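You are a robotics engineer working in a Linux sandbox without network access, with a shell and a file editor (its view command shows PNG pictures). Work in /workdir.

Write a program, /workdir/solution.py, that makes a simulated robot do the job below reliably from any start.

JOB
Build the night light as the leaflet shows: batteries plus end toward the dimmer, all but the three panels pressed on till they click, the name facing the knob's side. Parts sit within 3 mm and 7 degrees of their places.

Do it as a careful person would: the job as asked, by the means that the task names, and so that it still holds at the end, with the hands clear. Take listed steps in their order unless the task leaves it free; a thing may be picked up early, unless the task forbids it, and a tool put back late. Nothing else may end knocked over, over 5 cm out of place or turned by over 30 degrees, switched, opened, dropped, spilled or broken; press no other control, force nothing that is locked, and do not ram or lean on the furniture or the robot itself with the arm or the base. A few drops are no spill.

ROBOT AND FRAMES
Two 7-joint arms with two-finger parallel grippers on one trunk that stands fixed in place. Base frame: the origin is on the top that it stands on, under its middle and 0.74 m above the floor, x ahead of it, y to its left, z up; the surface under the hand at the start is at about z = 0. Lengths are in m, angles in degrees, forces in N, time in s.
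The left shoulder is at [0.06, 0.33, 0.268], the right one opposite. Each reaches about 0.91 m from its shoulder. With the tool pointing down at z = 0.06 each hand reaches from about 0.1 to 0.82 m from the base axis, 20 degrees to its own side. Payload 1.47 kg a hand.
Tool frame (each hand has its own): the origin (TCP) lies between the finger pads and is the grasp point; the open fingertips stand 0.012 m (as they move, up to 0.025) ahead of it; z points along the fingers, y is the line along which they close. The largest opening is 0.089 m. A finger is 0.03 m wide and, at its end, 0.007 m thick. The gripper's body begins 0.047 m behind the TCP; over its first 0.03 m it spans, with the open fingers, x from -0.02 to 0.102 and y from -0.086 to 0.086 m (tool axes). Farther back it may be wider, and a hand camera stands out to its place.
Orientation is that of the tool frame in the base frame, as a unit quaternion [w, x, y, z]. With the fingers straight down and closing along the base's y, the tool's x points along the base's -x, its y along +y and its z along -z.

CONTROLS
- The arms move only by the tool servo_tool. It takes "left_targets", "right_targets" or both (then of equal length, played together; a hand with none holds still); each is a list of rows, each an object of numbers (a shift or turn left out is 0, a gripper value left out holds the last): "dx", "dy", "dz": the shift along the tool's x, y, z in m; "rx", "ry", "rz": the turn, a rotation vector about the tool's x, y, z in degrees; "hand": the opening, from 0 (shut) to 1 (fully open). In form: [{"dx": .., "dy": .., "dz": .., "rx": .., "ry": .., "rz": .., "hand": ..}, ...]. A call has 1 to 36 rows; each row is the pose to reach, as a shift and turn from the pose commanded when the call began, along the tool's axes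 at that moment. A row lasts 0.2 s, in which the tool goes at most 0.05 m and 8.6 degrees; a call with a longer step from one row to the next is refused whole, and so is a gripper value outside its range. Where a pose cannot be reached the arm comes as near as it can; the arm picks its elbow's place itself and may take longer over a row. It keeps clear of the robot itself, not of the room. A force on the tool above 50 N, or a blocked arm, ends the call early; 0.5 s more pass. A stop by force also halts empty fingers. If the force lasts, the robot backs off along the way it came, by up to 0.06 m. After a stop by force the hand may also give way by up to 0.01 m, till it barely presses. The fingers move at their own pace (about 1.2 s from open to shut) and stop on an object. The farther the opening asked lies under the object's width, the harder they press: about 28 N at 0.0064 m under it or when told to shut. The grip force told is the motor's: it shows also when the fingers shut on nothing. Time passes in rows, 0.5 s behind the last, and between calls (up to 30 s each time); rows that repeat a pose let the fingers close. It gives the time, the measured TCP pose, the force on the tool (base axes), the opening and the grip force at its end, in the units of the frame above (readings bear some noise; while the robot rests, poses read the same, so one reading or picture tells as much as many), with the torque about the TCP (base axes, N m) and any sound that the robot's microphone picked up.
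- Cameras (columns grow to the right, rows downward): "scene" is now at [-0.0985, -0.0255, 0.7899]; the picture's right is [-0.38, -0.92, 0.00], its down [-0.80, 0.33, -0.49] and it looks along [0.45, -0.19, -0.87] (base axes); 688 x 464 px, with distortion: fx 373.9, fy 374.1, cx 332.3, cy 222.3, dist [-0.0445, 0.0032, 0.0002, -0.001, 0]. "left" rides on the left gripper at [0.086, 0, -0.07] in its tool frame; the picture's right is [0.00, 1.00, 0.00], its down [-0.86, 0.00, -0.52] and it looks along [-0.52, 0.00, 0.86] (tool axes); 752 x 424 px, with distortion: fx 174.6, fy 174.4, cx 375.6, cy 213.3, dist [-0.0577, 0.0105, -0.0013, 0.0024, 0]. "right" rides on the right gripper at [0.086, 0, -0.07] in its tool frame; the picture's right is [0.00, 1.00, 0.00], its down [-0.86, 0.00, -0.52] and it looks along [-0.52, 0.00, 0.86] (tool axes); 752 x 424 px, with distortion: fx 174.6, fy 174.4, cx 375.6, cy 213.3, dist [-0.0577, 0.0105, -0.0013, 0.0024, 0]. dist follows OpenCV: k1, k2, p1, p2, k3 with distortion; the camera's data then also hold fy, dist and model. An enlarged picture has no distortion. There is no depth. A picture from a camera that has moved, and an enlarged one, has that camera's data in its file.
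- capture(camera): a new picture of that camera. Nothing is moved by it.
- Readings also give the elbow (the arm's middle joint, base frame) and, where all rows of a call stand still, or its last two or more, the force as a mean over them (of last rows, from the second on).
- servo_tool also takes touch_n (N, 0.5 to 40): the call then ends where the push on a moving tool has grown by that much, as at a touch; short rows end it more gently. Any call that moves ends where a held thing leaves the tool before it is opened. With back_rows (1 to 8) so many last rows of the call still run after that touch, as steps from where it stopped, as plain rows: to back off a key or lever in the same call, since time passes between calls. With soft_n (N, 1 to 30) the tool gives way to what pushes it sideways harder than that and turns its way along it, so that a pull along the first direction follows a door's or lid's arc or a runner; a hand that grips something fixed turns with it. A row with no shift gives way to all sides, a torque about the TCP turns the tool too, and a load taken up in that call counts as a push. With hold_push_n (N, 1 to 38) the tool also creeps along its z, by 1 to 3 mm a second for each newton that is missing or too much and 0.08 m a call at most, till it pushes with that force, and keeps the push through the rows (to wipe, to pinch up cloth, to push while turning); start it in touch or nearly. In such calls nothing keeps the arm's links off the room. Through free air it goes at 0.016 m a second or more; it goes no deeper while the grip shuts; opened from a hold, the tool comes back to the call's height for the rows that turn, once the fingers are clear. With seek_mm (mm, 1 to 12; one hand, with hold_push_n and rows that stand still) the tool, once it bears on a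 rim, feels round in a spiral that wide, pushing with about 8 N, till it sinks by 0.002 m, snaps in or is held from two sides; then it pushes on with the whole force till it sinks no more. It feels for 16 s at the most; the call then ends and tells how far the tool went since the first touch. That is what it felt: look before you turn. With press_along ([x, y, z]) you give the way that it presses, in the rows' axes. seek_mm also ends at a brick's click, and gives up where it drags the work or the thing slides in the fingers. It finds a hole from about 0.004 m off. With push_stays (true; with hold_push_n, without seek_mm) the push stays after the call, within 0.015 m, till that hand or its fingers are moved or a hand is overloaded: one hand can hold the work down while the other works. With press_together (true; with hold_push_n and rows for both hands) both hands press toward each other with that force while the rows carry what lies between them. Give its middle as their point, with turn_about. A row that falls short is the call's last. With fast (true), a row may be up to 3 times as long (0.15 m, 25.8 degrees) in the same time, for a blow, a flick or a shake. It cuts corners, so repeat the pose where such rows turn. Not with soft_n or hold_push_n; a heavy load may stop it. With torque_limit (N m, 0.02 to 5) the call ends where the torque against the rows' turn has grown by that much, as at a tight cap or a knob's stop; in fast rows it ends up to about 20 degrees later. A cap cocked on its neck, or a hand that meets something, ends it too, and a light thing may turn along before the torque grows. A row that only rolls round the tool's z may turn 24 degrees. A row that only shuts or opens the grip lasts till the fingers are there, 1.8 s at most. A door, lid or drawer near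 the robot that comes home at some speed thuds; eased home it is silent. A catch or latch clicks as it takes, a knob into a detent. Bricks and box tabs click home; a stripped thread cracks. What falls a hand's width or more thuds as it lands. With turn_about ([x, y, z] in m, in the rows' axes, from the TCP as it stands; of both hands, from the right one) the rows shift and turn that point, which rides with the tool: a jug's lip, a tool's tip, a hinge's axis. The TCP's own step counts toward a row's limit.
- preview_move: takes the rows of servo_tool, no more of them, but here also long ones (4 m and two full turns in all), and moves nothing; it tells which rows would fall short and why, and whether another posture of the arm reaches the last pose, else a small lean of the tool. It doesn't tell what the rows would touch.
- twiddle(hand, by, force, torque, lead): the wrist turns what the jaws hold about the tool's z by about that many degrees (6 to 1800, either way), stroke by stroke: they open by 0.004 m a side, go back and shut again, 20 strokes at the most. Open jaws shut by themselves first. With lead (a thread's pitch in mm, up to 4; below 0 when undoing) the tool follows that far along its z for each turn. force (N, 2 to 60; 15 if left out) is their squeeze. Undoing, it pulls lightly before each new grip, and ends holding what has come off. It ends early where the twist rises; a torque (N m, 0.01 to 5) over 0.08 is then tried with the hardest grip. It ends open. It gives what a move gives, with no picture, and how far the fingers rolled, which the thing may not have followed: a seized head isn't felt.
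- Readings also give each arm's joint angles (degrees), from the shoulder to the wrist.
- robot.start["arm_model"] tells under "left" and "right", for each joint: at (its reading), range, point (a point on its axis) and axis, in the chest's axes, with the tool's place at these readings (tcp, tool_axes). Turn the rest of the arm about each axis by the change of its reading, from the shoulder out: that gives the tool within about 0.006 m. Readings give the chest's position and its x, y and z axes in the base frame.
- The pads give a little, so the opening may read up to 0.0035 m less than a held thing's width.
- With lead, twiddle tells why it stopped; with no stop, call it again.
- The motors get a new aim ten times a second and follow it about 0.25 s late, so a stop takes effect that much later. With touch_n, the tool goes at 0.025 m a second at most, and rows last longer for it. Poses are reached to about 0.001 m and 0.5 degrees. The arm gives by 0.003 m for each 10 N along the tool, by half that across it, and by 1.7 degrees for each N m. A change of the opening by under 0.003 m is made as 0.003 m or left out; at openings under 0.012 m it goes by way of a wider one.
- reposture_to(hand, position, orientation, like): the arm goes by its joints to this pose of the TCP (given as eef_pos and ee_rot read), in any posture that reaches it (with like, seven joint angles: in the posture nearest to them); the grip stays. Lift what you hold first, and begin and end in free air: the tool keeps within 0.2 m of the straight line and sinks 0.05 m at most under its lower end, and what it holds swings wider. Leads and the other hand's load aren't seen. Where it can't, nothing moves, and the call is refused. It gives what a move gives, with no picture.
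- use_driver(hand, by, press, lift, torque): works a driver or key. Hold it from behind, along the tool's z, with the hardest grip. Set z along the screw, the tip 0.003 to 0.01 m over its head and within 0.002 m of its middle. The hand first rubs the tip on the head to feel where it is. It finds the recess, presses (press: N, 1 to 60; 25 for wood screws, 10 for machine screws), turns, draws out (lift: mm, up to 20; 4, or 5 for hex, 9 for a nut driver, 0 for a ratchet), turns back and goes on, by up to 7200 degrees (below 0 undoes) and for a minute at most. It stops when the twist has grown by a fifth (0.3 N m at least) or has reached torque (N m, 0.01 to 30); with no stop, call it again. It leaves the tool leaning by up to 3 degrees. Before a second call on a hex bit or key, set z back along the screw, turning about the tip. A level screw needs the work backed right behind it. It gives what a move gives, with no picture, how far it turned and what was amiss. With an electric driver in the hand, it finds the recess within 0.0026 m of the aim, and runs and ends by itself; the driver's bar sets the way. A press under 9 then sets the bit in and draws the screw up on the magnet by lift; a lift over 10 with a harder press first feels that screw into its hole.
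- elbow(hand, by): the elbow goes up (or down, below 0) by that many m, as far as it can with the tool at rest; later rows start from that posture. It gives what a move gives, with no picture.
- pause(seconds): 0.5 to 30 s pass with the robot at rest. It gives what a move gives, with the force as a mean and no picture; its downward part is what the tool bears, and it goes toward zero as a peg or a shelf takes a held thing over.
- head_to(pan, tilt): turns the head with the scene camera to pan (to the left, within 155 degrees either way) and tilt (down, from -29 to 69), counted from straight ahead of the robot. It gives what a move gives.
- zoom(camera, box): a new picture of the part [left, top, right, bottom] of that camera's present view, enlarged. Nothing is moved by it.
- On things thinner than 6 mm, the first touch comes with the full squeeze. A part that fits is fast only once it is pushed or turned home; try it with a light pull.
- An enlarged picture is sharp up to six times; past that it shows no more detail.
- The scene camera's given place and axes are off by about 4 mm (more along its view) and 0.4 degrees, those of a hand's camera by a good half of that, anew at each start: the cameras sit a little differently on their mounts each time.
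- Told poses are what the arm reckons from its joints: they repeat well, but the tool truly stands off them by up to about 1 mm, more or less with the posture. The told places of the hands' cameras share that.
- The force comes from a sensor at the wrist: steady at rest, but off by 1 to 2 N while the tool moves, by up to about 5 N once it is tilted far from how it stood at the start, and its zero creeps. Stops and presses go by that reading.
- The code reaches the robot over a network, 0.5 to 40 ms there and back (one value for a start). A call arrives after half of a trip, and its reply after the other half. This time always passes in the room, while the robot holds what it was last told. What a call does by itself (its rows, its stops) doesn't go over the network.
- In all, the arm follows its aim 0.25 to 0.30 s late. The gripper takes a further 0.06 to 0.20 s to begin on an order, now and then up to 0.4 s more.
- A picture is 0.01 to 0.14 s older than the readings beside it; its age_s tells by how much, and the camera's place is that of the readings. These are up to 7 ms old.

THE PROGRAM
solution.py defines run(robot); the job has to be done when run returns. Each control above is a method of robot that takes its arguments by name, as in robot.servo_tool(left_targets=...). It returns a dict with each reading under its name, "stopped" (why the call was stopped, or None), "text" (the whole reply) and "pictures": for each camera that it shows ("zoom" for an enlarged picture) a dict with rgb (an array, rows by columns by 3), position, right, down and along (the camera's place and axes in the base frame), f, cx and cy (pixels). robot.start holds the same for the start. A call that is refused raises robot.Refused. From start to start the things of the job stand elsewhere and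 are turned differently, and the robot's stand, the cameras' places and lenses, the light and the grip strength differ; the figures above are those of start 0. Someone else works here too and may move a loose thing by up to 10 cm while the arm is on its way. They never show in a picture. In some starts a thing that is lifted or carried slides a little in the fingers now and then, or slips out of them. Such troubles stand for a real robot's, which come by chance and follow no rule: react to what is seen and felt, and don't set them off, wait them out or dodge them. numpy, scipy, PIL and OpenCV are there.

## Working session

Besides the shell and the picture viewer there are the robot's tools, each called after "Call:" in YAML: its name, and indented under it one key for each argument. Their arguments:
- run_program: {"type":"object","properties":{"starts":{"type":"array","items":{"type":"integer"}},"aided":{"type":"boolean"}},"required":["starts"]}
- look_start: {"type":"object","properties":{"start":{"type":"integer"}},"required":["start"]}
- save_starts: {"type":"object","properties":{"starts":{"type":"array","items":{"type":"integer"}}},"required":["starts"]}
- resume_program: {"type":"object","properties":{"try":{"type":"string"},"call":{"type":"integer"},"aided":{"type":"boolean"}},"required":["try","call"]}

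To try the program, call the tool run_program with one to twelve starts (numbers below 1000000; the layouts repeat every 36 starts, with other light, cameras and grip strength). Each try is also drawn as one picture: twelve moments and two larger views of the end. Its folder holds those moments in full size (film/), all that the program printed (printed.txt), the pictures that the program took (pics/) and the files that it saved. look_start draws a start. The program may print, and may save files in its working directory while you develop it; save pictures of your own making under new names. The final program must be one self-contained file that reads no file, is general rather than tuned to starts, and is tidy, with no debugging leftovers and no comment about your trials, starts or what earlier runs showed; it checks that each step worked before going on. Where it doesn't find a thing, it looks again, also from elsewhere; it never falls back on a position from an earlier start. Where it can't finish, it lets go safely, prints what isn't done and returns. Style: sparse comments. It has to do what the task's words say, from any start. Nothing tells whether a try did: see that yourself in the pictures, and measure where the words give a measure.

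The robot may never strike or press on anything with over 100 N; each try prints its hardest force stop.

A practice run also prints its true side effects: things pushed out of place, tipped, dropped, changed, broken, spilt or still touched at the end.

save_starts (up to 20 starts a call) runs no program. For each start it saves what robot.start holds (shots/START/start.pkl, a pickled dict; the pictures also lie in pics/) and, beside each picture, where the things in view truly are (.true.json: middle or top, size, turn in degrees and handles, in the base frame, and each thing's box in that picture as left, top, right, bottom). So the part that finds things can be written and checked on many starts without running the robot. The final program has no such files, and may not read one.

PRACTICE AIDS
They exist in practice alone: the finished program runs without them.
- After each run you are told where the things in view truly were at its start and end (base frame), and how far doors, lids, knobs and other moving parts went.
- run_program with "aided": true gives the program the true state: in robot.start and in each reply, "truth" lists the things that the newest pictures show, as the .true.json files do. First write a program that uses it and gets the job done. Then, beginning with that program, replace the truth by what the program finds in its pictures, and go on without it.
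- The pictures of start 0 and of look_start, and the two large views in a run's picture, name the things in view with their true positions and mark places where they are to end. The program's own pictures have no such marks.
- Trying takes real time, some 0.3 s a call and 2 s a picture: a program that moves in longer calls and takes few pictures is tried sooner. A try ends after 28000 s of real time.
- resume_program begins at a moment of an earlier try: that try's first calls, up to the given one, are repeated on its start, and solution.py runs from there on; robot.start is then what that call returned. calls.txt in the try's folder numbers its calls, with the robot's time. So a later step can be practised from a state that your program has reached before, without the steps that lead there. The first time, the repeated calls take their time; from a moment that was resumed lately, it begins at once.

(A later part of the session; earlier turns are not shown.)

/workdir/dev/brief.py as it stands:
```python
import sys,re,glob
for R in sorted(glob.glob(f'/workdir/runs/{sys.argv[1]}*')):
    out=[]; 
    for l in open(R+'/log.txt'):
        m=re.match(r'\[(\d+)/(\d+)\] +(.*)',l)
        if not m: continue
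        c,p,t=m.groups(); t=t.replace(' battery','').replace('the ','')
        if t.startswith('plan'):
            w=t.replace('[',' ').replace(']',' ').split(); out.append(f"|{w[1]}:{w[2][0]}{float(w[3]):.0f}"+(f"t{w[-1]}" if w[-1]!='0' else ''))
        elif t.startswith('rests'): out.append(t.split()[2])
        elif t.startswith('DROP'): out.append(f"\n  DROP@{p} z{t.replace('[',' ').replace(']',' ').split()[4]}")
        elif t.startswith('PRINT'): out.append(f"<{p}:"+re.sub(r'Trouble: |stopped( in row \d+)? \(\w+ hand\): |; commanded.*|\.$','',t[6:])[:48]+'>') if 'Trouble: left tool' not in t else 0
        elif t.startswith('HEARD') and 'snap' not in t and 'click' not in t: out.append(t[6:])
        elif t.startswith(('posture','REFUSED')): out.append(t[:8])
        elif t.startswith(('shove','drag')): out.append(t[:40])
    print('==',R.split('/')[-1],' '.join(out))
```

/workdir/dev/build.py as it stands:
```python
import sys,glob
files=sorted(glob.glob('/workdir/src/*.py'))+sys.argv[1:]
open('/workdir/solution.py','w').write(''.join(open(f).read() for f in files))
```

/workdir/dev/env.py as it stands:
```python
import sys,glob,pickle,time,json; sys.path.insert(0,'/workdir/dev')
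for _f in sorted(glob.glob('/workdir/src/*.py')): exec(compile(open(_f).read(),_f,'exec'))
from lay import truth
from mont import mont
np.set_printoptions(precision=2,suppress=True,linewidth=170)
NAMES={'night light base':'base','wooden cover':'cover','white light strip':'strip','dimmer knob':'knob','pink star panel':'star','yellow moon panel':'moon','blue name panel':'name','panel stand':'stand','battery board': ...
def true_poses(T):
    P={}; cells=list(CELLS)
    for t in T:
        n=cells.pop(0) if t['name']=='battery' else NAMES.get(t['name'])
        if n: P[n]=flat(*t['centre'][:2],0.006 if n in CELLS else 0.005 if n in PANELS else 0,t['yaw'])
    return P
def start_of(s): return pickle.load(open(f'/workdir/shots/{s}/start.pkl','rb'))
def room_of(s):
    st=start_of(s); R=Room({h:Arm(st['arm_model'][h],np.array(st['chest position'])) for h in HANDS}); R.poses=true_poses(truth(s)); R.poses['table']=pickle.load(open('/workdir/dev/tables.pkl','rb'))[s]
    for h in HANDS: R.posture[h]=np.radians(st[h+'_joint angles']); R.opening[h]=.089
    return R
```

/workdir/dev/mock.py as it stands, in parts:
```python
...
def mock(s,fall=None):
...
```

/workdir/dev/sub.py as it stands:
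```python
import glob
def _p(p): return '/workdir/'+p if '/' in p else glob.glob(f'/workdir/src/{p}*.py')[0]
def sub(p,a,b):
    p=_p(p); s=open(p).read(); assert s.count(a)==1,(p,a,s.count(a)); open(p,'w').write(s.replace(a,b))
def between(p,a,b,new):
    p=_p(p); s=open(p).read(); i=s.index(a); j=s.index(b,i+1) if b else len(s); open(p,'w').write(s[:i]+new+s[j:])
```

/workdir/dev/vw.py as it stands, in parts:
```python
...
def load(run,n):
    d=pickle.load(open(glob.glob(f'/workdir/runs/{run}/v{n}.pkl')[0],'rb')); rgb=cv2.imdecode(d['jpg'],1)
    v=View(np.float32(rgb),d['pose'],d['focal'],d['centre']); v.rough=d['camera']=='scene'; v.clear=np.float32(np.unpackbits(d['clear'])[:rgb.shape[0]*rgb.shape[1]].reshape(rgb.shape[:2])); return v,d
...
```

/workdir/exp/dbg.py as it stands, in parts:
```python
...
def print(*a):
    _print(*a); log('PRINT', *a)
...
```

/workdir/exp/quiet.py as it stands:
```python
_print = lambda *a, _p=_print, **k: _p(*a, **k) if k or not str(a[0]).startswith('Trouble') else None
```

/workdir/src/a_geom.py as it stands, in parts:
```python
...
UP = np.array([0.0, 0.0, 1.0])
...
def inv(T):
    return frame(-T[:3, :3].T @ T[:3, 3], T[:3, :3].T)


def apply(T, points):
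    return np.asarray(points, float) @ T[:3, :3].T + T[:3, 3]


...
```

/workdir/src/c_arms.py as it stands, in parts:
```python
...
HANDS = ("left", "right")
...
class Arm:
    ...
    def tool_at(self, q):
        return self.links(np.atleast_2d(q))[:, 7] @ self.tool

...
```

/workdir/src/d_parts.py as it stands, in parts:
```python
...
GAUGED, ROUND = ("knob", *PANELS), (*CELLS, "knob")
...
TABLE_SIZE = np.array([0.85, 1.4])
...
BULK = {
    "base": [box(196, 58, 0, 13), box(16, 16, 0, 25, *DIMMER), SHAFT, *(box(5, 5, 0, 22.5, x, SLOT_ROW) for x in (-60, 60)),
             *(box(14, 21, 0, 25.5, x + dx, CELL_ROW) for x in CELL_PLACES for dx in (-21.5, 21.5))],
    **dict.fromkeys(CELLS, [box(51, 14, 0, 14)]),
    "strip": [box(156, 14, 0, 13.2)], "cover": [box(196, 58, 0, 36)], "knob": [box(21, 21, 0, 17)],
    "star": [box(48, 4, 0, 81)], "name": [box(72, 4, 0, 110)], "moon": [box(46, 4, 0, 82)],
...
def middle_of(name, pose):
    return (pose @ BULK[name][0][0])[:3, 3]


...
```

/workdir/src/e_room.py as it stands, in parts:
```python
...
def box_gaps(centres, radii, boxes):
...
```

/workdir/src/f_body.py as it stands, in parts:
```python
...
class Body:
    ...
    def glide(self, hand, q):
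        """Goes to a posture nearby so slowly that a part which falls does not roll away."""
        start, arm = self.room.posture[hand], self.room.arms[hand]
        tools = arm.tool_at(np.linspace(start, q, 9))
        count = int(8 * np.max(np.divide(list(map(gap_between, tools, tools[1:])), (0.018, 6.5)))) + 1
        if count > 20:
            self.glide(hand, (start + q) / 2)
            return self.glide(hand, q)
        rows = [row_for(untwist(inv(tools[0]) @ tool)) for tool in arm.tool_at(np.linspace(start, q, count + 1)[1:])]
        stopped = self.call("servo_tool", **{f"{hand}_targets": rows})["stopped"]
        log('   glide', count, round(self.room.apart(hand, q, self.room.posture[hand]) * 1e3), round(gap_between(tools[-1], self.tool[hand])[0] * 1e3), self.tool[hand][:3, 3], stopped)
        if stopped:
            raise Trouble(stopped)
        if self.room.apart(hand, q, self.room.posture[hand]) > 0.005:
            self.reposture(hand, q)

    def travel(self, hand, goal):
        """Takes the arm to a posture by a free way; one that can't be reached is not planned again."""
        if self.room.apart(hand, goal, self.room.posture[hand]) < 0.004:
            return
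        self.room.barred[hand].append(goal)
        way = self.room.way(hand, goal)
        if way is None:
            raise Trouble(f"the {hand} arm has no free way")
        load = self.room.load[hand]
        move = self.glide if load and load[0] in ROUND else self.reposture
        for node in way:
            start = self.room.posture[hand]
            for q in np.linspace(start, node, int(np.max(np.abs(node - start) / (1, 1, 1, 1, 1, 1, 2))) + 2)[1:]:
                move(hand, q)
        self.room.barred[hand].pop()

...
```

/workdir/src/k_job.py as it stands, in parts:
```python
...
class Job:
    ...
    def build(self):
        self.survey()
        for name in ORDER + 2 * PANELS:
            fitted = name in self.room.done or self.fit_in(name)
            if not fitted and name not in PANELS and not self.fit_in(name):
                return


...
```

Call:
run_program:
  starts: [207,206,204,203,10,26]
  aided: true

```text
start 207: the program ran to its end; ended at 746 s after 623 calls; force stops 0; side effects: none; picture: runs/037_start207/film.png
truly, at the start (base frame, m): night light base middle [0.247, -0.062, 0.026], turned 77.0 degrees; yellow moon panel middle [0.471, -0.206, 0.046], turned -84.0 degrees; blue name panel middle [0.48, -0.3, 0.06], turned -84.0 degrees; pink star panel middle [0.464, -0.131, 0.046], turned -84.0 degrees; battery middle [0.114, 0.121, 0.013], turned -76.0 degrees; battery middle [0.162, 0.133, 0.013], turned -76.0 degrees; white light strip middle [0.392, 0.267, 0.007], turned 42.0 degrees; wooden cover middle [0.24, -0.252, 0.018], turned -6.0 degrees; dimmer knob middle [0.188, 0.361, 0.009], turned 169.0 degrees; leaflet middle [0.605, 0.138, 0.133], turned -87.0 degrees; panel stand middle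 [0.473, -0.225, 0.009], turned -84.0 degrees; battery board middle [0.137, 0.127, 0.005], turned -76.0 degrees; stock carton middle [0.65, 0.59, 0.04], turned -97.0 degrees
truly, at the end (base frame, m): night light base middle [0.247, -0.064, 0.026], turned 77.0 degrees; yellow moon panel middle [0.22, -0.123, 0.073], turned 77.0 degrees; blue name panel middle [0.234, -0.061, 0.087], turned 77.0 degrees; pink star panel middle [0.248, 0.001, 0.073], turned 77.0 degrees; white light strip middle [0.234, -0.061, 0.024], turned 77.0 degrees; wooden cover middle [0.247, -0.064, 0.026], turned 77.0 degrees; dimmer knob middle [0.273, 0.0, 0.053], turned -90.0 degrees
The night light is built.

start 206: the program ran to its end; ended at 741 s after 620 calls; force stops 0; side effects: none; picture: runs/037_start206/film.png
truly, at the start (base frame, m): night light base middle [0.347, 0.063, 0.026], turned 45.0 degrees; yellow moon panel middle [0.391, -0.219, 0.046], turned -111.0 degrees; blue name panel middle [0.358, -0.308, 0.06], turned -111.0 degrees; pink star panel middle [0.418, -0.149, 0.046], turned -111.0 degrees; battery middle [0.341, 0.228, 0.013], turned -96.0 degrees; battery middle [0.39, 0.222, 0.013], turned -96.0 degrees; white light strip middle [0.275, 0.353, 0.007], turned 164.0 degrees; wooden cover middle [0.173, -0.114, 0.018], turned -104.0 degrees; dimmer knob middle [0.154, 0.142, 0.009], turned -88.0 degrees; battery board middle [0.364, 0.225, 0.005], turned -96.0 degrees; leaflet middle [0.605, 0.077, 0.133], turned -87.0 degrees; panel stand middle [0.384, -0.237, 0.009], turned -111.0 degrees
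truly, at the end (base frame, m): night light base middle [0.347, 0.062, 0.026], turned 45.0 degrees; yellow moon panel middle [0.292, 0.026, 0.073], turned -134.0 degrees; blue name panel middle [0.338, 0.072, 0.087], turned 45.0 degrees; pink star panel middle [0.382, 0.116, 0.073], turned 44.0 degrees; battery middle [0.356, 0.055, 0.024], turned 45.0 degrees; battery middle [0.312, 0.012, 0.024], turned 45.0 degrees; white light strip middle [0.337, 0.071, 0.024], turned -135.0 degrees; wooden cover middle [0.347, 0.062, 0.026], turned 45.0 degrees; dimmer knob middle [0.403, 0.102, 0.053], turned -163.0 degrees
The night light is built.

start 204: the program ran to its end; ended at 736 s after 545 calls; force stops 0; side effects: none; picture: runs/037_start204/film.png
truly, at the start (base frame, m): night light base middle [0.265, -0.146, 0.026], turned 104.0 degrees; yellow moon panel middle [0.438, -0.426, 0.046], turned -108.0 degrees; blue name panel middle [0.409, -0.517, 0.06], turned -108.0 degrees; pink star panel middle [0.461, -0.355, 0.046], turned -108.0 degrees; battery middle [0.25, 0.022, 0.013], turned -95.0 degrees; battery middle [0.3, 0.018, 0.013], turned -95.0 degrees; white light strip middle [0.399, -0.075, 0.007], turned 78.0 degrees; wooden cover middle [0.19, -0.393, 0.018], turned -82.0 degrees; dimmer knob middle [0.372, 0.035, 0.009], turned 131.0 degrees; battery board middle [0.274, 0.02, 0.005], turned -95.0 degrees; panel stand middle [0.432, -0.445, 0.009], turned -108.0 degrees; leaflet middle [0.625, -0.275, 0.133], turned -88.0 degrees
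truly, at the end (base frame, m): night light base middle [0.265, -0.147, 0.026], turned 104.0 degrees; yellow moon panel middle [0.438, -0.426, 0.046], turned -108.0 degrees; blue name panel middle [0.409, -0.517, 0.06], turned -108.0 degrees; pink star panel middle [0.461, -0.355, 0.046], turned -108.0 degrees; battery middle [0.275, -0.142, 0.025], turned 104.0 degrees; battery middle [0.29, -0.202, 0.024], turned 104.0 degrees; white light strip middle [0.691, 0.036, 0.007], turned -110.0 degrees; wooden cover middle [0.19, -0.393, 0.018], turned -82.0 degrees; dimmer knob middle [0.372, 0.035, 0.009], turned 131.0 degrees
Not done: strip, cover, knob, star, moon, name.

start 203: the program ran to its end; ended at 750 s after 648 calls; force stops 0; side effects: none; picture: runs/037_start203/film.png
truly, at the start (base frame, m): night light base middle [0.255, -0.207, 0.026], turned 160.0 degrees; yellow moon panel middle [0.467, -0.195, 0.046], turned -45.0 degrees; blue name panel middle [0.534, -0.262, 0.06], turned -45.0 degrees; pink star panel middle [0.414, -0.142, 0.046], turned -45.0 degrees; battery middle [0.14, 0.056, 0.013], turned -62.0 degrees; battery middle [0.184, 0.08, 0.013], turned -62.0 degrees; white light strip middle [0.141, 0.255, 0.007], turned 66.0 degrees; wooden cover middle [0.371, -0.399, 0.018], turned 73.0 degrees; dimmer knob middle [0.146, -0.068, 0.009], turned -80.0 degrees; leaflet middle [0.455, 0.039, 0.133], turned -43.0 degrees; battery board middle [0.161, 0.067, 0.005], turned -62.0 degrees; panel stand middle [0.481, -0.209, 0.009], turned -45.0 degrees
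truly, at the end (base frame, m): night light base middle [0.256, -0.207, 0.026], turned 160.0 degrees; yellow moon panel middle [0.311, -0.242, 0.073], turned 160.0 degrees; blue name panel middle [0.252, -0.22, 0.087], turned 160.0 degrees; pink star panel middle [0.191, -0.197, 0.073], turned 160.0 degrees; battery middle [0.258, -0.196, 0.024], turned 160.0 degrees; white light strip middle [0.251, -0.22, 0.024], turned 160.0 degrees; wooden cover middle [0.256, -0.207, 0.026], turned 160.0 degrees; dimmer knob middle [0.196, -0.174, 0.053], turned -65.0 degrees
The night light is built.

start 10: the program ran to its end; ended at 748 s after 618 calls; force stops 0; side effects: none; picture: runs/037_start10/film.png
truly, at the start (base frame, m): night light base middle [0.204, -0.263, 0.026], turned -102.0 degrees; yellow moon panel middle [0.346, -0.493, 0.046], turned -95.0 degrees; blue name panel middle [0.338, -0.587, 0.06], turned -95.0 degrees; pink star panel middle [0.353, -0.418, 0.046], turned -95.0 degrees; battery middle [0.252, -0.095, 0.013], turned -72.0 degrees; battery middle [0.3, -0.079, 0.013], turned -72.0 degrees; white light strip middle [0.368, -0.263, 0.007], turned 99.0 degrees; wooden cover middle [0.16, -0.487, 0.018], turned -41.0 degrees; dimmer knob middle [0.276, 0.01, 0.009], turned 57.0 degrees; panel stand middle [0.345, -0.513, 0.009], turned -95.0 degrees; battery board middle [0.275, -0.088, 0.005], turned -72.0 degrees; leaflet middle [0.609, -0.299, 0.133], turned -98.0 degrees
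truly, at the end (base frame, m): night light base middle [0.203, -0.264, 0.026], turned -102.0 degrees; yellow moon panel middle [0.229, -0.204, 0.073], turned -102.0 degrees; blue name panel middle [0.216, -0.266, 0.087], turned -102.0 degrees; pink star panel middle [0.202, -0.33, 0.073], turned -102.0 degrees; battery middle [0.205, -0.203, 0.024], turned -102.0 degrees; battery middle [0.192, -0.263, 0.024], turned -102.0 degrees; white light strip middle [0.216, -0.266, 0.024], turned 78.0 degrees; wooden cover middle [0.203, -0.264, 0.026], turned -102.0 degrees; dimmer knob middle [0.178, -0.328, 0.053], turned 92.0 degrees
The night light is built.

start 26: the program ran to its end; ended at 796 s after 703 calls; force stops 0; side effects: none; picture: runs/037_start26/film.png
truly, at the start (base frame, m): night light base middle [0.347, 0.063, 0.026], turned 45.0 degrees; yellow moon panel middle [0.391, -0.219, 0.046], turned -111.0 degrees; blue name panel middle [0.358, -0.308, 0.06], turned -111.0 degrees; pink star panel middle [0.418, -0.149, 0.046], turned -111.0 degrees; battery middle [0.341, 0.228, 0.013], turned -96.0 degrees; battery middle [0.39, 0.222, 0.013], turned -96.0 degrees; white light strip middle [0.275, 0.353, 0.007], turned 164.0 degrees; wooden cover middle [0.173, -0.114, 0.018], turned -104.0 degrees; dimmer knob middle [0.154, 0.142, 0.009], turned -88.0 degrees; leaflet middle [0.605, 0.077, 0.133], turned -87.0 degrees; battery board middle [0.364, 0.225, 0.005], turned -96.0 degrees; panel stand middle [0.384, -0.237, 0.009], turned -111.0 degrees
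truly, at the end (base frame, m): night light base middle [0.348, 0.065, 0.026], turned 45.0 degrees; yellow moon panel middle [0.294, 0.029, 0.073], turned 45.0 degrees; blue name panel middle [0.339, 0.075, 0.087], turned 46.0 degrees; pink star panel middle [0.384, 0.119, 0.073], turned 45.0 degrees; battery middle [0.357, 0.059, 0.024], turned 45.0 degrees; battery middle [0.314, 0.015, 0.024], turned 45.0 degrees; white light strip middle [0.339, 0.074, 0.024], turned -135.0 degrees; wooden cover middle [0.348, 0.065, 0.026], turned 45.0 degrees; dimmer knob middle [0.404, 0.105, 0.053], turned -112.0 degrees
The night light is built.
```

```bash
cd /workdir; python3 dev/brief.py 037 | cut -c1-700; grep -h "glide" runs/037_*/log.txt | awk '{print $3,$4,$5}' | sort -k2 -n | tail -12 | tr '\n' ';'; echo; grep -h glide runs/037_*/log.txt | wc -l; grep -n "STOPPED\|glide\|plan\|made\|stock strip\|set down" runs/037_start204/log.txt | cut -c1-210 | head -40
```

```text
== 037_start10 |first:l16 4.6 -0.3 |second:l17 5.5 -0.3 |strip:l19 <26:strip is not seen well from near> |strip:l20 <28:strip lies differently> |strip:l18 0.9 -0.1 |cover:r14t15 -1.8 |cover:r11t15 1.1 -0.2 |knob:r9t30 0.4 0.3 -1.6 |star:l12t30 0.1 0.0 |moon:r16 0.2 11.0 0.0 |name:r13 2.7 -0.2 <75:The night light is built>
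== 037_start203 |first:r12 3.5 0.3 |second:r17 5.1 0.9 |strip:r5 <26:held thing left tool> |strip:r4 1.7 -0.1 |cover:r16 1.2 0.1 |knob:l14 -0.1 0.4 -0.6 |star:l16 0.1 11.0 11.1 11.1 12.0 0.1 |moon:r19 0.2 10.9 10.9 -0.1 |name:r19 0.5 -0.2 <73:The night light is built>
== 037_start204 |first:l19 5.1 0.9 |second:l19 4.5 1.1 |strip:l20 thud <27:held thing left tool> |strip:r-9t45 thud <32:held thing left tool> |strip:r-12t35 0.9 |strip:r-8t45 thud <39:held thing left tool> <44:strip is not where it seemed to be> <54:strip is not where it seemed to be> <64:strip is not where it seemed to be> <73:strip is not where it seemed to be> <83:strip is not where it seemed to be> <92:strip is not where it seemed to be> <101:strip is not where it seemed to be> <109:strip is not where it seemed to be> <118:strip is not where it seemed to be> <127:strip is not where it seemed to be> <127:Not done: strip, cover, knob, star, moon, name>
== 037_start206 |first:l18 5.2 0.0 |second:l19 4.9 0.2 |strip:l15 1.1 0.4 |cover:l20 1.1 0.1 |knob:r14 0.6 0.6 -0.6 |star:l19 0.5 0.0 |moon:l19 <52:held thing left tool> |moon:r-24t55 0.1 |moon:r-3t45 REFUSED  0.3 10.8 12.0 0.1 |name:r15 REFUSED  0.2 0.0 <74:The night light is built>
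== 037_start207 |first:r19 3.8 -0.5 |second:r19 4.4 -0.3 |strip:l18 <27:held thing left tool> |strip:l19 5.8 1.1 0.1 |cover:r13 <39:cover is not seen well from near> |cover:r14 <41:cover lies differently> |cover:l19 1.3 0.1 |knob:r11t15 0.3 0.6 -1.0 |star:l19 2.4 10.7 11.2 -0.2 |moon:l19 0.0 0.1 |name:r18 0.1 -0.1 <78:The night light is built>
== 037_start26 |first:l18 thud <13:held thing left tool> |first:l20 5.5 0.1 |second:l19 4.5 -0.1 |strip:l13 2.0 0.2 |cover:l20 6.1 6.2 6.3 6.1 6.1 6.1 6.1 5.9 6.1 5.8 6.1 <42:cover has not gone in> -0.2 -0.1 |knob:r14 0.4 0.8 -0.2 |star:l19 0.4 -0.2 |moon:l19 6.6 0.0 |name:r15 REFUSED  12.7 11.4 10.7 10.7 10.9 2.2 <77:The night light is built>
17 22 1;17 25 1;10 27 1;13 28 1;11 32 1;16 37 1;7 39 0;5 42 1;4 43 1;11 48 2;5 50 1;4 56 1;
39
9:[16/9]   stock strip [397.2 -81.7   0. ] 78.3 err [-6.9  0.4 -0.2] 0.3 tilt 0
24:[21/10] plan first battery left 19.2 [ 0.    0.   29.06] 0
33:[41/13]    glide 13 9 1 [ 0.31 -0.1   0.17] None
34:[43/13]    glide 13 28 1 [ 0.29 -0.21  0.16] None
63:[79/17] plan second battery left 19.0 [ 0.    0.   29.06] 0
72:[97/20]    glide 13 2 1 [ 0.27 -0.06  0.17] None
73:[98/20]    glide 13 2 1 [ 0.28 -0.14  0.16] None
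104:[134/24] plan strip left 19.6 [ 0.    0.   32.76] 0
114:[151/27] STOPPED reposture_to stopped (left hand): the held thing left the tool; the commanded pose is no {'left': array([ 0.3 , -0.13,  0.16])}
119:[163/30]   made strip [ 344.9 -114.9   13.2] -85.8
120:[163/30] plan strip right -8.6 [ 26.97  -0.   -15.5 ] 45
123:[180/32] STOPPED servo_tool stopped in row 1 (right hand): the force on the tool changed by as much as  {}
125:[184/32] set down strip 1 [ 0.4  -0.07  0.08]
127:[185/32] STOPPED reposture_to stopped (right hand): the held thing left the tool; the commanded pose is n {'right': array([ 0.36, -0.14,  0.18])}
132:[200/35]   made strip [ 339.5 -107.6   13.2] -104.1
133:[200/35] plan strip right -11.7 [-52.15   0.   -16.3 ] 35
137:[217/37] set down strip 1 [ 0.4  -0.07  0.08]
147:[235/37] plan strip right -8.3 [-26.97  -0.    28.7 ] 45
151:[254/39] set down strip 0 [0.32 0.14 0.  ]
153:[257/39] STOPPED reposture_to stopped (right hand): the held thing left the tool; the commanded pose is n {'right': array([0.51, 0.09, 0.35])}
157:[270/42]   made strip [679.3   6.3   1.7] -108.4 err [32.1 -2.1  1.5] 1.6 tilt 0
160:[293/51]   stock strip [618.3 408.7   0. ] 0.0 err [-72.7 372.7  -0.2] 110.0 tilt 0
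165:[325/61]   stock strip [618.3 408.7   0. ] 0.0 err [-72.7 372.7  -0.2] 110.0 tilt 0
170:[357/71]   stock strip [618.9 500.3   0. ] 0.0 err [-72.1 464.3  -0.2] 110.0 tilt 0
175:[382/80]   stock strip [227.1 373.7   0. ] 0.0 err [-463.9  337.7   -0.2] 110.0 tilt 0
178:[411/90]   stock strip [-37.1 509.7   0. ] 0.0 err [-728.1  473.7   -0.2] 110.0 tilt 0
181:[445/99]   stock strip [-29.9 509.8   0. ] 0.0 err [-720.9  473.8   -0.2] 110.0 tilt 0
186:[482/108]   stock strip [ 69.7 621.6   0. ] 0.0 err [-621.3  585.6   -0.2] 110.0 tilt 0
192:[502/116]   stock strip [259.7 566.9   0. ] 0.0 err [-431.3  530.9   -0.2] 110.0 tilt 0
197:[527/125]   stock strip [259.3 568.3   0. ] 0.0 err [-431.7  532.3   -0.2] 110.0 tilt 0
```

```bash
cd /workdir; grep -v "  down\|recognise" runs/037_start26/log.txt | awk '/plan cover/,/plan knob/' | cut -c1-170 | head -60; grep -h -A1 REFUSED runs/037_*/log.txt | cut -c1-420
```

```text
[227/37] plan cover left 19.5 [ 0.    0.   39.33] 0
[232/38]   spot cover [ 172.3 -113.7    0. ] -104.3 err [-0.1 -0.8  0. ] -0.3 tilt 0
[236/39]    measure cover 1.0 669 [ 0.36  0.39 -0.83  0.2   0.01 -0.03]
[236/39]    measure cover 1.0 669 [-0.    0.   -0.83  0.2   0.01  0.  ]
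[236/39]   near cover [ 172.6 -114.2    0. ] -104.3 err [ 0.3 -0.4  0. ] -0.3 tilt 0
[240/39]    grip 0.058
[244/40]    load cover 0.98/63 [ 0.12 -0.09 -0.07 -0.   -0.78 -0.06]
[244/40]   load cover [ 171.7 -113.9  135.4] -104.3 err [ 1.  -1.   0.4] -0.3 tilt 0
[251/41]   spot base [346.1  62.6   0. ] 44.7 err [-0.9  0.3] -0.3 tilt 0
[251/41]    measure base 0.98 292 [-0.02  0.06 -0.07 -0.05 -0.05  0.01]
[254/42]    load cover 0.97/63 [-0.03  0.05 -0.07  0.   -0.11 -0.06]
[254/42]   load cover [271.4 136.8  64.4] 44.4 err [-0.5  0.4 -0.6] -0.6 tilt 1
[254/42]    measure base 0.97 348 [-0.18 -0.14 -0.1  -0.19  0.01  0.05]
[254/42]   close base [346.1  62.4   0. ] 44.7 err [-1.1  0.2] -0.3 tilt 0
[279/42]    rests at 6.1 8.2
[286/42]    rests at 6.2 6.8
[293/42]    rests at 6.3 6.3
[300/42]    rests at 6.1 7.1
[307/42]    rests at 6.1 7.8
[314/42]    rests at 6.1 9.1
[321/42]    rests at 6.1 7.2
[328/42]    rests at 5.9 6.4
[335/42]    rests at 6.1 6.7
[342/42]    rests at 5.8 6.0
[349/42]    rests at 6.1 7.1
[351/42] PRINT Trouble: the cover has not gone in.
[355/43]    load cover 0.92/85 [-0.44 -0.05 -6.24  0.04  0.27  0.03]
[355/43]   load cover [348.5  65.5 130.6] 44.8 err [-0.7 -0.1 -1.4] -0.2 tilt 0
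[359/44]   spot base [347.9  64.9   0. ] 45.0 err [-0.1  0. ] -0.0 tilt 0
[359/44]    measure base 0.99 360 [-0.01 -0.01 -0.01 -0.07  0.02 -0.  ]
[362/45]    load cover 0.88/84 [ 0.33  0.11  0.03 -0.    0.1   0.02]
[362/45]   load cover [272.8 139.3  64.6] 44.9 err [ 0.2  0.4 -1.4] -0.1 tilt 0
[362/45]    measure base 0.98 356 [ 0.19  0.23 -0.09 -0.17 -0.05  0.04]
[362/45]   close base [347.9  65.2   0. ] 45.0 err [0.1 0.3] 0.0 tilt 0
[390/45]    rests at -0.2 7.3
[399/46]   spot cover [347.8  65.3   8. ] 44.9 err [-0.6 -0.4 -1. ] -0.1 tilt 0
[407/46] HEARD snap
[407/46]    rests at -0.1 20.7
[410/46] plan knob right 13.8 [ 0.    0.   29.08] 0
[490/60] REFUSED reposture_to right [130.  13. -57. 117. -17.  89.  52.] {'left': array([ 48.,  -8.,   5.,  49.,   1., 139.,  -1.]), 'right': array([133.,  12., -63., 125.,  -6.,  91., 157.])} reposture_to was refused: it found no way there; nothing moved
[496/61]    recognise cover 5 ['1.81/z8/t0']
--
[571/68] REFUSED reposture_to right [ -25.   17.   89.  105.  -17.   75. -156.] {'left': array([ 48.,  -8.,   5.,  49.,   1., 139.,  -1.]), 'right': array([  -8.,   -9.,   43.,  122.,   -9.,   76., -110.])} reposture_to was refused: it found no way there; nothing moved
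[576/69]    recognise cover 5 ['1.71/z8/t0', '1.23/z8/t0']
--
[631/71] REFUSED reposture_to right [ -22.   18.   86.  104.  -18.   76. -156.] {'left': array([ 51.,  -8.,   2.,  49.,   1., 139.,  -1.]), 'right': array([  -8.,   -9.,   43.,  122.,  -10.,   76., -110.])} reposture_to was refused: it found no way there; nothing moved
[636/72]    recognise cover 5 ['1.65/z8/t0', '1.29/z8/t0']
```

```bash
cd /workdir/dev; export PYTHONPATH=.:$PYTHONPATH OMP_NUM_THREADS=1; cat > /tmp/e13.py <<'E'
from sub import *
sub('f_body','''        load = self.room.load[hand]
        move = self.glide if load and load[0] in ROUND else self.reposture
''','''        move = self.glide if self.room.load[hand] else self.reposture
''')
sub('f_body','so slowly that a part which falls does not roll away','so slowly that a part which falls is not flung away')
E
python3 /tmp/e13.py; cat > t_paths.py <<'E'
from mock import *
def one(s):
    job,st,T=mock(s); B,R=job.body,job.room; out=[]
    travel=B.travel
    def tr(h,goal):
        if R.load[h]:
            way=R.way(h,goal)
            if way:
                nodes=[R.posture[h],*way]; q=np.vstack([np.linspace(a,b,30) for a,b in zip(nodes,nodes[1:])])
                P=np.array([middle_of(R.load[h][0],t@R.load[h][1]) for t in R.arms[h].tool_at(q)]); d=np.linalg.norm(np.diff(P,axis=0),axis=1)
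                loc=apply(inv(T['table']),P)[1:,:2]; P1=P[1:]
                bad=np.any(np.abs(loc)>TABLE_SIZE/2-0.03,1)|(np.hypot(P1[:,0],P1[:,1])<0.1)|np.any([np.hypot(*(P1[:,:2]-R.arms[k].shoulder[:2]).T)<0.12 for k in HANDS],0)|(box_gaps((P1*(1,1,0)+0.01*UP)[:,None],np.zeros(1),[(T['leaflet']@a,b) for a,b in BULK['leaflet']])<0.03)
                out.append((s,R.load[h][0],len(way),d.sum(),np.linalg.norm(P[0]-P[-1]),P[:,2].max(),d[bad].sum()))
        travel(h,goal)
    B.travel=tr; job.build(); return out
if __name__=='__main__':
    A=[o for l in Pool(2).imap(one,range(36)) for o in l]
    print(len(A),'len',np.mean([a[3] for a in A]),'direct',np.mean([a[4] for a in A]),'bad share',sum(a[6] for a in A)/sum(a[3] for a in A),'zmax pct',np.percentile([a[5] for a in A],[50,80,90,97,100]))
    for a in A:
        if a[5]>0.3 or a[6]>0.03 or a[3]>a[4]+0.3: print(a[:3],np.round(a[3:],2))
E
time python3 t_paths.py
```

```text
289 len 0.2946020793962708 direct 0.2522291691793469 bad share 0.01826041065024711 zmax pct [0.17 0.21 0.24 0.28 0.59]
(1, 'knob', 2) [0.8  0.27 0.26 0.13]
(7, 'second battery', 2) [0.65 0.26 0.26 0.18]
(7, 'cover', 2) [0.43 0.24 0.31 0.  ]
(10, 'cover', 3) [0.97 0.34 0.39 0.06]
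(10, 'knob', 3) [0.9  0.35 0.36 0.02]
(12, 'second battery', 2) [0.75 0.25 0.23 0.14]
(12, 'knob', 3) [0.76 0.39 0.36 0.15]
(19, 'moon', 1) [0.42 0.39 0.21 0.13]
(19, 'name', 2) [0.51 0.42 0.25 0.15]
(23, 'strip', 2) [0.66 0.49 0.33 0.  ]
(24, 'cover', 2) [0.8  0.26 0.43 0.  ]
(25, 'name', 2) [0.47 0.32 0.31 0.  ]
(29, 'cover', 2) [1.18 0.36 0.59 0.  ]
(32, 'moon', 1) [0.61 0.55 0.21 0.33]
(32, 'name', 1) [0.64 0.58 0.23 0.25]
real	4m1.035s
user	7m40.587s
sys	0m1.079s
```

```bash
cd /workdir; python3 dev/build.py exp/dbg.py exp/quiet.py; grep -n "move = " solution.py
```

```text
759:            move = pose @ inv(self.poses[name])
1077:        move = self.glide if self.room.load[hand] else self.reposture
```

Call:
run_program:
  starts: [204,200,3,12,29,24,10,32,7,119]
  aided: true

```text
start 204: the program ran to its end; ended at 634 s after 516 calls; force stops 0; side effects: none; picture: runs/038_start204/film.png
truly, at the start (base frame, m): night light base middle [0.265, -0.146, 0.026], turned 104.0 degrees; yellow moon panel middle [0.438, -0.426, 0.046], turned -108.0 degrees; blue name panel middle [0.409, -0.517, 0.06], turned -108.0 degrees; pink star panel middle [0.461, -0.355, 0.046], turned -108.0 degrees; battery middle [0.25, 0.022, 0.013], turned -95.0 degrees; battery middle [0.3, 0.018, 0.013], turned -95.0 degrees; white light strip middle [0.399, -0.075, 0.007], turned 78.0 degrees; wooden cover middle [0.19, -0.393, 0.018], turned -82.0 degrees; dimmer knob middle [0.372, 0.035, 0.009], turned 131.0 degrees; battery board middle [0.274, 0.02, 0.005], turned -95.0 degrees; panel stand middle [0.432, -0.445, 0.009], turned -108.0 degrees; leaflet middle [0.625, -0.275, 0.133], turned -88.0 degrees
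truly, at the end (base frame, m): night light base middle [0.264, -0.146, 0.026], turned 105.0 degrees; yellow moon panel middle [0.267, -0.211, 0.073], turned 105.0 degrees; blue name panel middle [0.251, -0.15, 0.087], turned 104.0 degrees; pink star panel middle [0.235, -0.087, 0.073], turned 105.0 degrees; battery middle [0.274, -0.141, 0.024], turned 105.0 degrees; battery middle [0.29, -0.201, 0.024], turned 104.0 degrees; white light strip middle [0.252, -0.149, 0.024], turned 105.0 degrees; wooden cover middle [0.264, -0.146, 0.026], turned 105.0 degrees; dimmer knob middle [0.258, -0.077, 0.053], turned 119.0 degrees
The night light is built.

start 200: the program ran to its end; ended at 773 s after 632 calls; force stops 0; side effects: none; picture: runs/038_start200/film.png
truly, at the start (base frame, m): night light base middle [0.411, -0.155, 0.026], turned 125.0 degrees; yellow moon panel middle [0.428, -0.426, 0.046], turned -80.0 degrees; blue name panel middle [0.445, -0.519, 0.06], turned -80.0 degrees; pink star panel middle [0.415, -0.352, 0.046], turned -80.0 degrees; battery middle [0.165, 0.047, 0.013], turned -111.0 degrees; battery middle [0.212, 0.029, 0.013], turned -111.0 degrees; white light strip middle [0.164, -0.216, 0.007], turned 109.0 degrees; wooden cover middle [0.23, -0.459, 0.018], turned 24.0 degrees; dimmer knob middle [0.379, 0.091, 0.009], turned 158.0 degrees; panel stand middle [0.432, -0.445, 0.009], turned -80.0 degrees; leaflet middle [0.627, -0.213, 0.133], turned -85.0 degrees; battery board middle [0.187, 0.038, 0.005], turned -111.0 degrees; pillar candle middle [0.65, -0.75, 0.055], turned -83.0 degrees
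truly, at the end (base frame, m): night light base middle [0.411, -0.155, 0.026], turned 125.0 degrees; yellow moon panel middle [0.436, -0.214, 0.073], turned 125.0 degrees; blue name panel middle [0.4, -0.162, 0.087], turned 125.0 degrees; pink star panel middle [0.363, -0.109, 0.073], turned 125.0 degrees; battery middle [0.418, -0.147, 0.024], turned 125.0 degrees; battery middle [0.454, -0.197, 0.024], turned 125.0 degrees; white light strip middle [0.4, -0.162, 0.024], turned -55.0 degrees; wooden cover middle [0.411, -0.155, 0.026], turned 125.0 degrees; dimmer knob middle [0.381, -0.092, 0.053], turned 158.0 degrees
The night light is built.

start 3: the program ran to its end; ended at 699 s after 565 calls; force stops 0; side effects: none; picture: runs/038_start3/film.png
truly, at the start (base frame, m): night light base middle [0.295, -0.064, 0.026], turned 166.0 degrees; yellow moon panel middle [0.491, -0.199, 0.046], turned -43.0 degrees; blue name panel middle [0.56, -0.265, 0.06], turned -43.0 degrees; pink star panel middle [0.436, -0.148, 0.046], turned -43.0 degrees; battery middle [0.118, 0.037, 0.013], turned -54.0 degrees; battery middle [0.159, 0.067, 0.013], turned -54.0 degrees; white light strip middle [0.146, -0.242, 0.007], turned -86.0 degrees; wooden cover middle [0.328, -0.31, 0.018], turned 29.0 degrees; dimmer knob middle [0.087, 0.132, 0.009], turned 6.0 degrees; leaflet middle [0.482, 0.027, 0.133], turned -47.0 degrees; battery board middle [0.138, 0.051, 0.005], turned -54.0 degrees; panel stand middle [0.505, -0.213, 0.009], turned -43.0 degrees
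truly, at the end (base frame, m): night light base middle [0.295, -0.064, 0.026], turned 166.0 degrees; yellow moon panel middle [0.354, -0.093, 0.073], turned 166.0 degrees; blue name panel middle [0.293, -0.077, 0.087], turned 166.0 degrees; pink star panel middle [0.231, -0.062, 0.073], turned 166.0 degrees; wooden cover middle [0.295, -0.064, 0.026], turned 166.0 degrees; dimmer knob middle [0.232, -0.037, 0.053], turned 52.0 degrees
The night light is built.

start 12: the program ran to its end; ended at 1036 s after 761 calls; force stops 0; side effects: none; picture: runs/038_start12/film.png
truly, at the start (base frame, m): night light base middle [0.124, -0.172, 0.026], turned -88.0 degrees; yellow moon panel middle [0.311, -0.351, 0.046], turned -109.0 degrees; blue name panel middle [0.28, -0.441, 0.06], turned -109.0 degrees; pink star panel middle [0.336, -0.281, 0.046], turned -109.0 degrees; battery middle [0.226, 0.019, 0.013], turned -91.0 degrees; battery middle [0.276, 0.018, 0.013], turned -91.0 degrees; white light strip middle [0.431, 0.153, 0.007], turned 72.0 degrees; wooden cover middle [0.303, -0.143, 0.018], turned -169.0 degrees; dimmer knob middle [0.148, 0.145, 0.009], turned 163.0 degrees; leaflet middle [0.591, -0.218, 0.133], turned -90.0 degrees; panel stand middle [0.305, -0.37, 0.009], turned -109.0 degrees; battery board middle [0.25, 0.018, 0.005], turned -91.0 degrees
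truly, at the end (base frame, m): night light base middle [0.124, -0.171, 0.026], turned -88.0 degrees; yellow moon panel middle [0.136, -0.106, 0.073], turned -89.0 degrees; blue name panel middle [0.137, -0.171, 0.087], turned -88.0 degrees; pink star panel middle [0.139, -0.235, 0.073], turned -88.0 degrees; battery middle [0.113, -0.173, 0.024], turned -88.0 degrees; battery middle [0.111, -0.111, 0.024], turned -89.0 degrees; white light strip middle [0.137, -0.17, 0.024], turned -89.0 degrees; wooden cover middle [0.124, -0.171, 0.026], turned -89.0 degrees; dimmer knob middle [0.115, -0.239, 0.053], turned -105.0 degrees
The night light is built.

start 29: the program ran to its end; ended at 660 s after 550 calls; force stops 0; side effects: none; picture: runs/038_start29/film.png
truly, at the start (base frame, m): night light base middle [0.32, -0.172, 0.026], turned 169.0 degrees; yellow moon panel middle [0.397, -0.403, 0.046], turned -93.0 degrees; blue name panel middle [0.392, -0.497, 0.06], turned -93.0 degrees; pink star panel middle [0.4, -0.328, 0.046], turned -93.0 degrees; battery middle [0.245, 0.013, 0.013], turned -69.0 degrees; battery middle [0.291, 0.03, 0.013], turned -69.0 degrees; white light strip middle [0.385, 0.168, 0.007], turned -11.0 degrees; wooden cover middle [0.144, -0.489, 0.018], turned 156.0 degrees; dimmer knob middle [0.23, 0.196, 0.009], turned 175.0 degrees; panel stand middle [0.396, -0.423, 0.009], turned -93.0 degrees; battery board middle [0.267, 0.021, 0.005], turned -69.0 degrees; leaflet middle [0.604, -0.139, 0.133], turned -99.0 degrees; pillar candle middle [0.65, -0.75, 0.055], turned -83.0 degrees
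truly, at the end (base frame, m): night light base middle [0.319, -0.172, 0.026], turned 169.0 degrees; yellow moon panel middle [0.379, -0.197, 0.073], turned 169.0 degrees; blue name panel middle [0.316, -0.185, 0.087], turned 169.0 degrees; pink star panel middle [0.254, -0.173, 0.073], turned 169.0 degrees; battery middle [0.38, -0.173, 0.024], turned 169.0 degrees; battery middle [0.319, -0.161, 0.024], turned 169.0 degrees; white light strip middle [0.317, -0.185, 0.024], turned -11.0 degrees; wooden cover middle [0.319, -0.172, 0.026], turned 169.0 degrees; dimmer knob middle [0.255, -0.148, 0.053], turned 100.0 degrees
The night light is built.

start 24: the program ran to its end; ended at 672 s after 566 calls; force stops 0; side effects: none; picture: runs/038_start24/film.png
truly, at the start (base frame, m): night light base middle [0.265, -0.146, 0.026], turned 104.0 degrees; yellow moon panel middle [0.438, -0.426, 0.046], turned -108.0 degrees; blue name panel middle [0.409, -0.517, 0.06], turned -108.0 degrees; pink star panel middle [0.461, -0.355, 0.046], turned -108.0 degrees; battery middle [0.25, 0.022, 0.013], turned -95.0 degrees; battery middle [0.3, 0.018, 0.013], turned -95.0 degrees; white light strip middle [0.399, -0.075, 0.007], turned 78.0 degrees; wooden cover middle [0.19, -0.393, 0.018], turned -82.0 degrees; dimmer knob middle [0.372, 0.035, 0.009], turned 131.0 degrees; panel stand middle [0.432, -0.445, 0.009], turned -108.0 degrees; leaflet middle [0.625, -0.275, 0.133], turned -88.0 degrees; battery board middle [0.274, 0.02, 0.005], turned -95.0 degrees; pillar candle middle [0.65, -0.75, 0.055], turned -83.0 degrees
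truly, at the end (base frame, m): night light base middle [0.265, -0.147, 0.026], turned 104.0 degrees; yellow moon panel middle [0.267, -0.212, 0.073], turned 104.0 degrees; blue name panel middle [0.252, -0.15, 0.087], turned 104.0 degrees; pink star panel middle [0.236, -0.088, 0.073], turned 104.0 degrees; battery middle [0.29, -0.203, 0.024], turned 104.0 degrees; white light strip middle [0.252, -0.15, 0.024], turned -76.0 degrees; wooden cover middle [0.265, -0.147, 0.026], turned 104.0 degrees; dimmer knob middle [0.259, -0.079, 0.053], turned 179.0 degrees
The night light is built.

start 10: the program ran to its end; ended at 756 s after 592 calls; force stops 0; side effects: none; picture: runs/038_start10/film.png
truly, at the start (base frame, m): night light base middle [0.204, -0.263, 0.026], turned -102.0 degrees; yellow moon panel middle [0.346, -0.493, 0.046], turned -95.0 degrees; blue name panel middle [0.338, -0.587, 0.06], turned -95.0 degrees; pink star panel middle [0.353, -0.418, 0.046], turned -95.0 degrees; battery middle [0.252, -0.095, 0.013], turned -72.0 degrees; battery middle [0.3, -0.079, 0.013], turned -72.0 degrees; white light strip middle [0.368, -0.263, 0.007], turned 99.0 degrees; wooden cover middle [0.16, -0.487, 0.018], turned -41.0 degrees; dimmer knob middle [0.276, 0.01, 0.009], turned 57.0 degrees; panel stand middle [0.345, -0.513, 0.009], turned -95.0 degrees; battery board middle [0.275, -0.088, 0.005], turned -72.0 degrees; leaflet middle [0.609, -0.299, 0.133], turned -98.0 degrees
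truly, at the end (base frame, m): night light base middle [0.204, -0.264, 0.026], turned -102.0 degrees; yellow moon panel middle [0.23, -0.204, 0.073], turned -102.0 degrees; blue name panel middle [0.217, -0.266, 0.087], turned -102.0 degrees; pink star panel middle [0.203, -0.33, 0.073], turned -102.0 degrees; battery middle [0.205, -0.203, 0.024], turned -102.0 degrees; battery middle [0.193, -0.263, 0.024], turned -102.0 degrees; white light strip middle [0.217, -0.266, 0.024], turned 78.0 degrees; wooden cover middle [0.204, -0.264, 0.026], turned -102.0 degrees; dimmer knob middle [0.179, -0.328, 0.053], turned 110.0 degrees
The night light is built.

start 32: the program ran to its end; ended at 1627 s after 1211 calls; force stops 0; side effects: none; picture: runs/038_start32/film.png
truly, at the start (base frame, m): night light base middle [0.426, 0.262, 0.026], turned -107.0 degrees; yellow moon panel middle [0.426, -0.232, 0.046], turned -103.0 degrees; blue name panel middle [0.405, -0.325, 0.06], turned -103.0 degrees; pink star panel middle [0.443, -0.159, 0.046], turned -103.0 degrees; battery middle [0.234, 0.085, 0.013], turned -98.0 degrees; battery middle [0.283, 0.078, 0.013], turned -98.0 degrees; white light strip middle [0.402, 0.053, 0.007], turned 41.0 degrees; wooden cover middle [0.194, -0.095, 0.018], turned 65.0 degrees; dimmer knob middle [0.266, 0.167, 0.009], turned 83.0 degrees; leaflet middle [0.634, 0.017, 0.133], turned -87.0 degrees; panel stand middle [0.422, -0.252, 0.009], turned -103.0 degrees; battery board middle [0.258, 0.082, 0.005], turned -98.0 degrees
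truly, at the end (base frame, m): night light base middle [0.425, 0.259, 0.026], turned -106.0 degrees; yellow moon panel middle [0.458, 0.316, 0.073], turned -106.0 degrees; blue name panel middle [0.437, 0.254, 0.087], turned -106.0 degrees; pink star panel middle [0.42, 0.194, 0.073], turned -105.0 degrees; battery middle [0.414, 0.26, 0.024], turned -106.0 degrees; battery middle [0.431, 0.319, 0.024], turned -107.0 degrees; white light strip middle [0.437, 0.255, 0.024], turned 74.0 degrees; wooden cover middle [0.425, 0.259, 0.026], turned -106.0 degrees; dimmer knob middle [0.395, 0.196, 0.053], turned 91.0 degrees
The night light is built.

start 7: the program ran to its end; ended at 732 s after 621 calls; force stops 0; side effects: none; picture: runs/038_start7/film.png
truly, at the start (base frame, m): night light base middle [0.229, -0.222, 0.026], turned -69.0 degrees; yellow moon panel middle [0.351, -0.316, 0.046], turned -93.0 degrees; blue name panel middle [0.347, -0.411, 0.06], turned -93.0 degrees; pink star panel middle [0.354, -0.241, 0.046], turned -93.0 degrees; battery middle [0.122, 0.029, 0.013], turned -91.0 degrees; battery middle [0.172, 0.028, 0.013], turned -91.0 degrees; white light strip middle [0.32, 0.061, 0.007], turned -67.0 degrees; wooden cover middle [0.196, -0.462, 0.018], turned -53.0 degrees; dimmer knob middle [0.307, -0.071, 0.009], turned -97.0 degrees; leaflet middle [0.509, -0.263, 0.133], turned -91.0 degrees; panel stand middle [0.35, -0.336, 0.009], turned -93.0 degrees; pillar candle middle [0.6, -0.75, 0.055], turned -83.0 degrees; battery board middle [0.146, 0.029, 0.005], turned -91.0 degrees
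truly, at the end (base frame, m): night light base middle [0.228, -0.222, 0.026], turned -69.0 degrees; yellow moon panel middle [0.217, -0.158, 0.073], turned -69.0 degrees; blue name panel middle [0.24, -0.217, 0.087], turned -69.0 degrees; pink star panel middle [0.262, -0.278, 0.073], turned -69.0 degrees; white light strip middle [0.24, -0.217, 0.024], turned -69.0 degrees; wooden cover middle [0.228, -0.222, 0.026], turned -69.0 degrees; dimmer knob middle [0.242, -0.289, 0.053], turned 10.0 degrees
The night light is built.

start 119: the program ran to its end; ended at 652 s after 575 calls; force stops 0; side effects: none; picture: runs/038_start119/film.png
truly, at the start (base frame, m): night light base middle [0.305, -0.246, 0.026], turned -85.0 degrees; yellow moon panel middle [0.406, -0.34, 0.046], turned -97.0 degrees; blue name panel middle [0.394, -0.434, 0.06], turned -97.0 degrees; pink star panel middle [0.415, -0.265, 0.046], turned -97.0 degrees; battery middle [0.313, -0.046, 0.013], turned -79.0 degrees; battery middle [0.362, -0.037, 0.013], turned -79.0 degrees; white light strip middle [0.474, -0.1, 0.007], turned -94.0 degrees; wooden cover middle [0.205, -0.457, 0.018], turned -49.0 degrees; dimmer knob middle [0.208, -0.171, 0.009], turned 37.0 degrees; leaflet middle [0.642, -0.14, 0.133], turned -90.0 degrees; battery board middle [0.336, -0.042, 0.005], turned -79.0 degrees; panel stand middle [0.403, -0.36, 0.009], turned -97.0 degrees; pillar candle middle [0.65, -0.75, 0.055], turned -83.0 degrees
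truly, at the end (base frame, m): night light base middle [0.305, -0.247, 0.026], turned -85.0 degrees; yellow moon panel middle [0.313, -0.183, 0.073], turned -85.0 degrees; blue name panel middle [0.318, -0.245, 0.087], turned -85.0 degrees; pink star panel middle [0.323, -0.31, 0.073], turned -85.0 degrees; battery middle [0.289, -0.188, 0.024], turned -86.0 degrees; battery middle [0.294, -0.25, 0.024], turned -85.0 degrees; white light strip middle [0.318, -0.246, 0.024], turned -85.0 degrees; wooden cover middle [0.305, -0.247, 0.026], turned -85.0 degrees; dimmer knob middle [0.3, -0.316, 0.053], turned 13.0 degrees
The night light is built.
```

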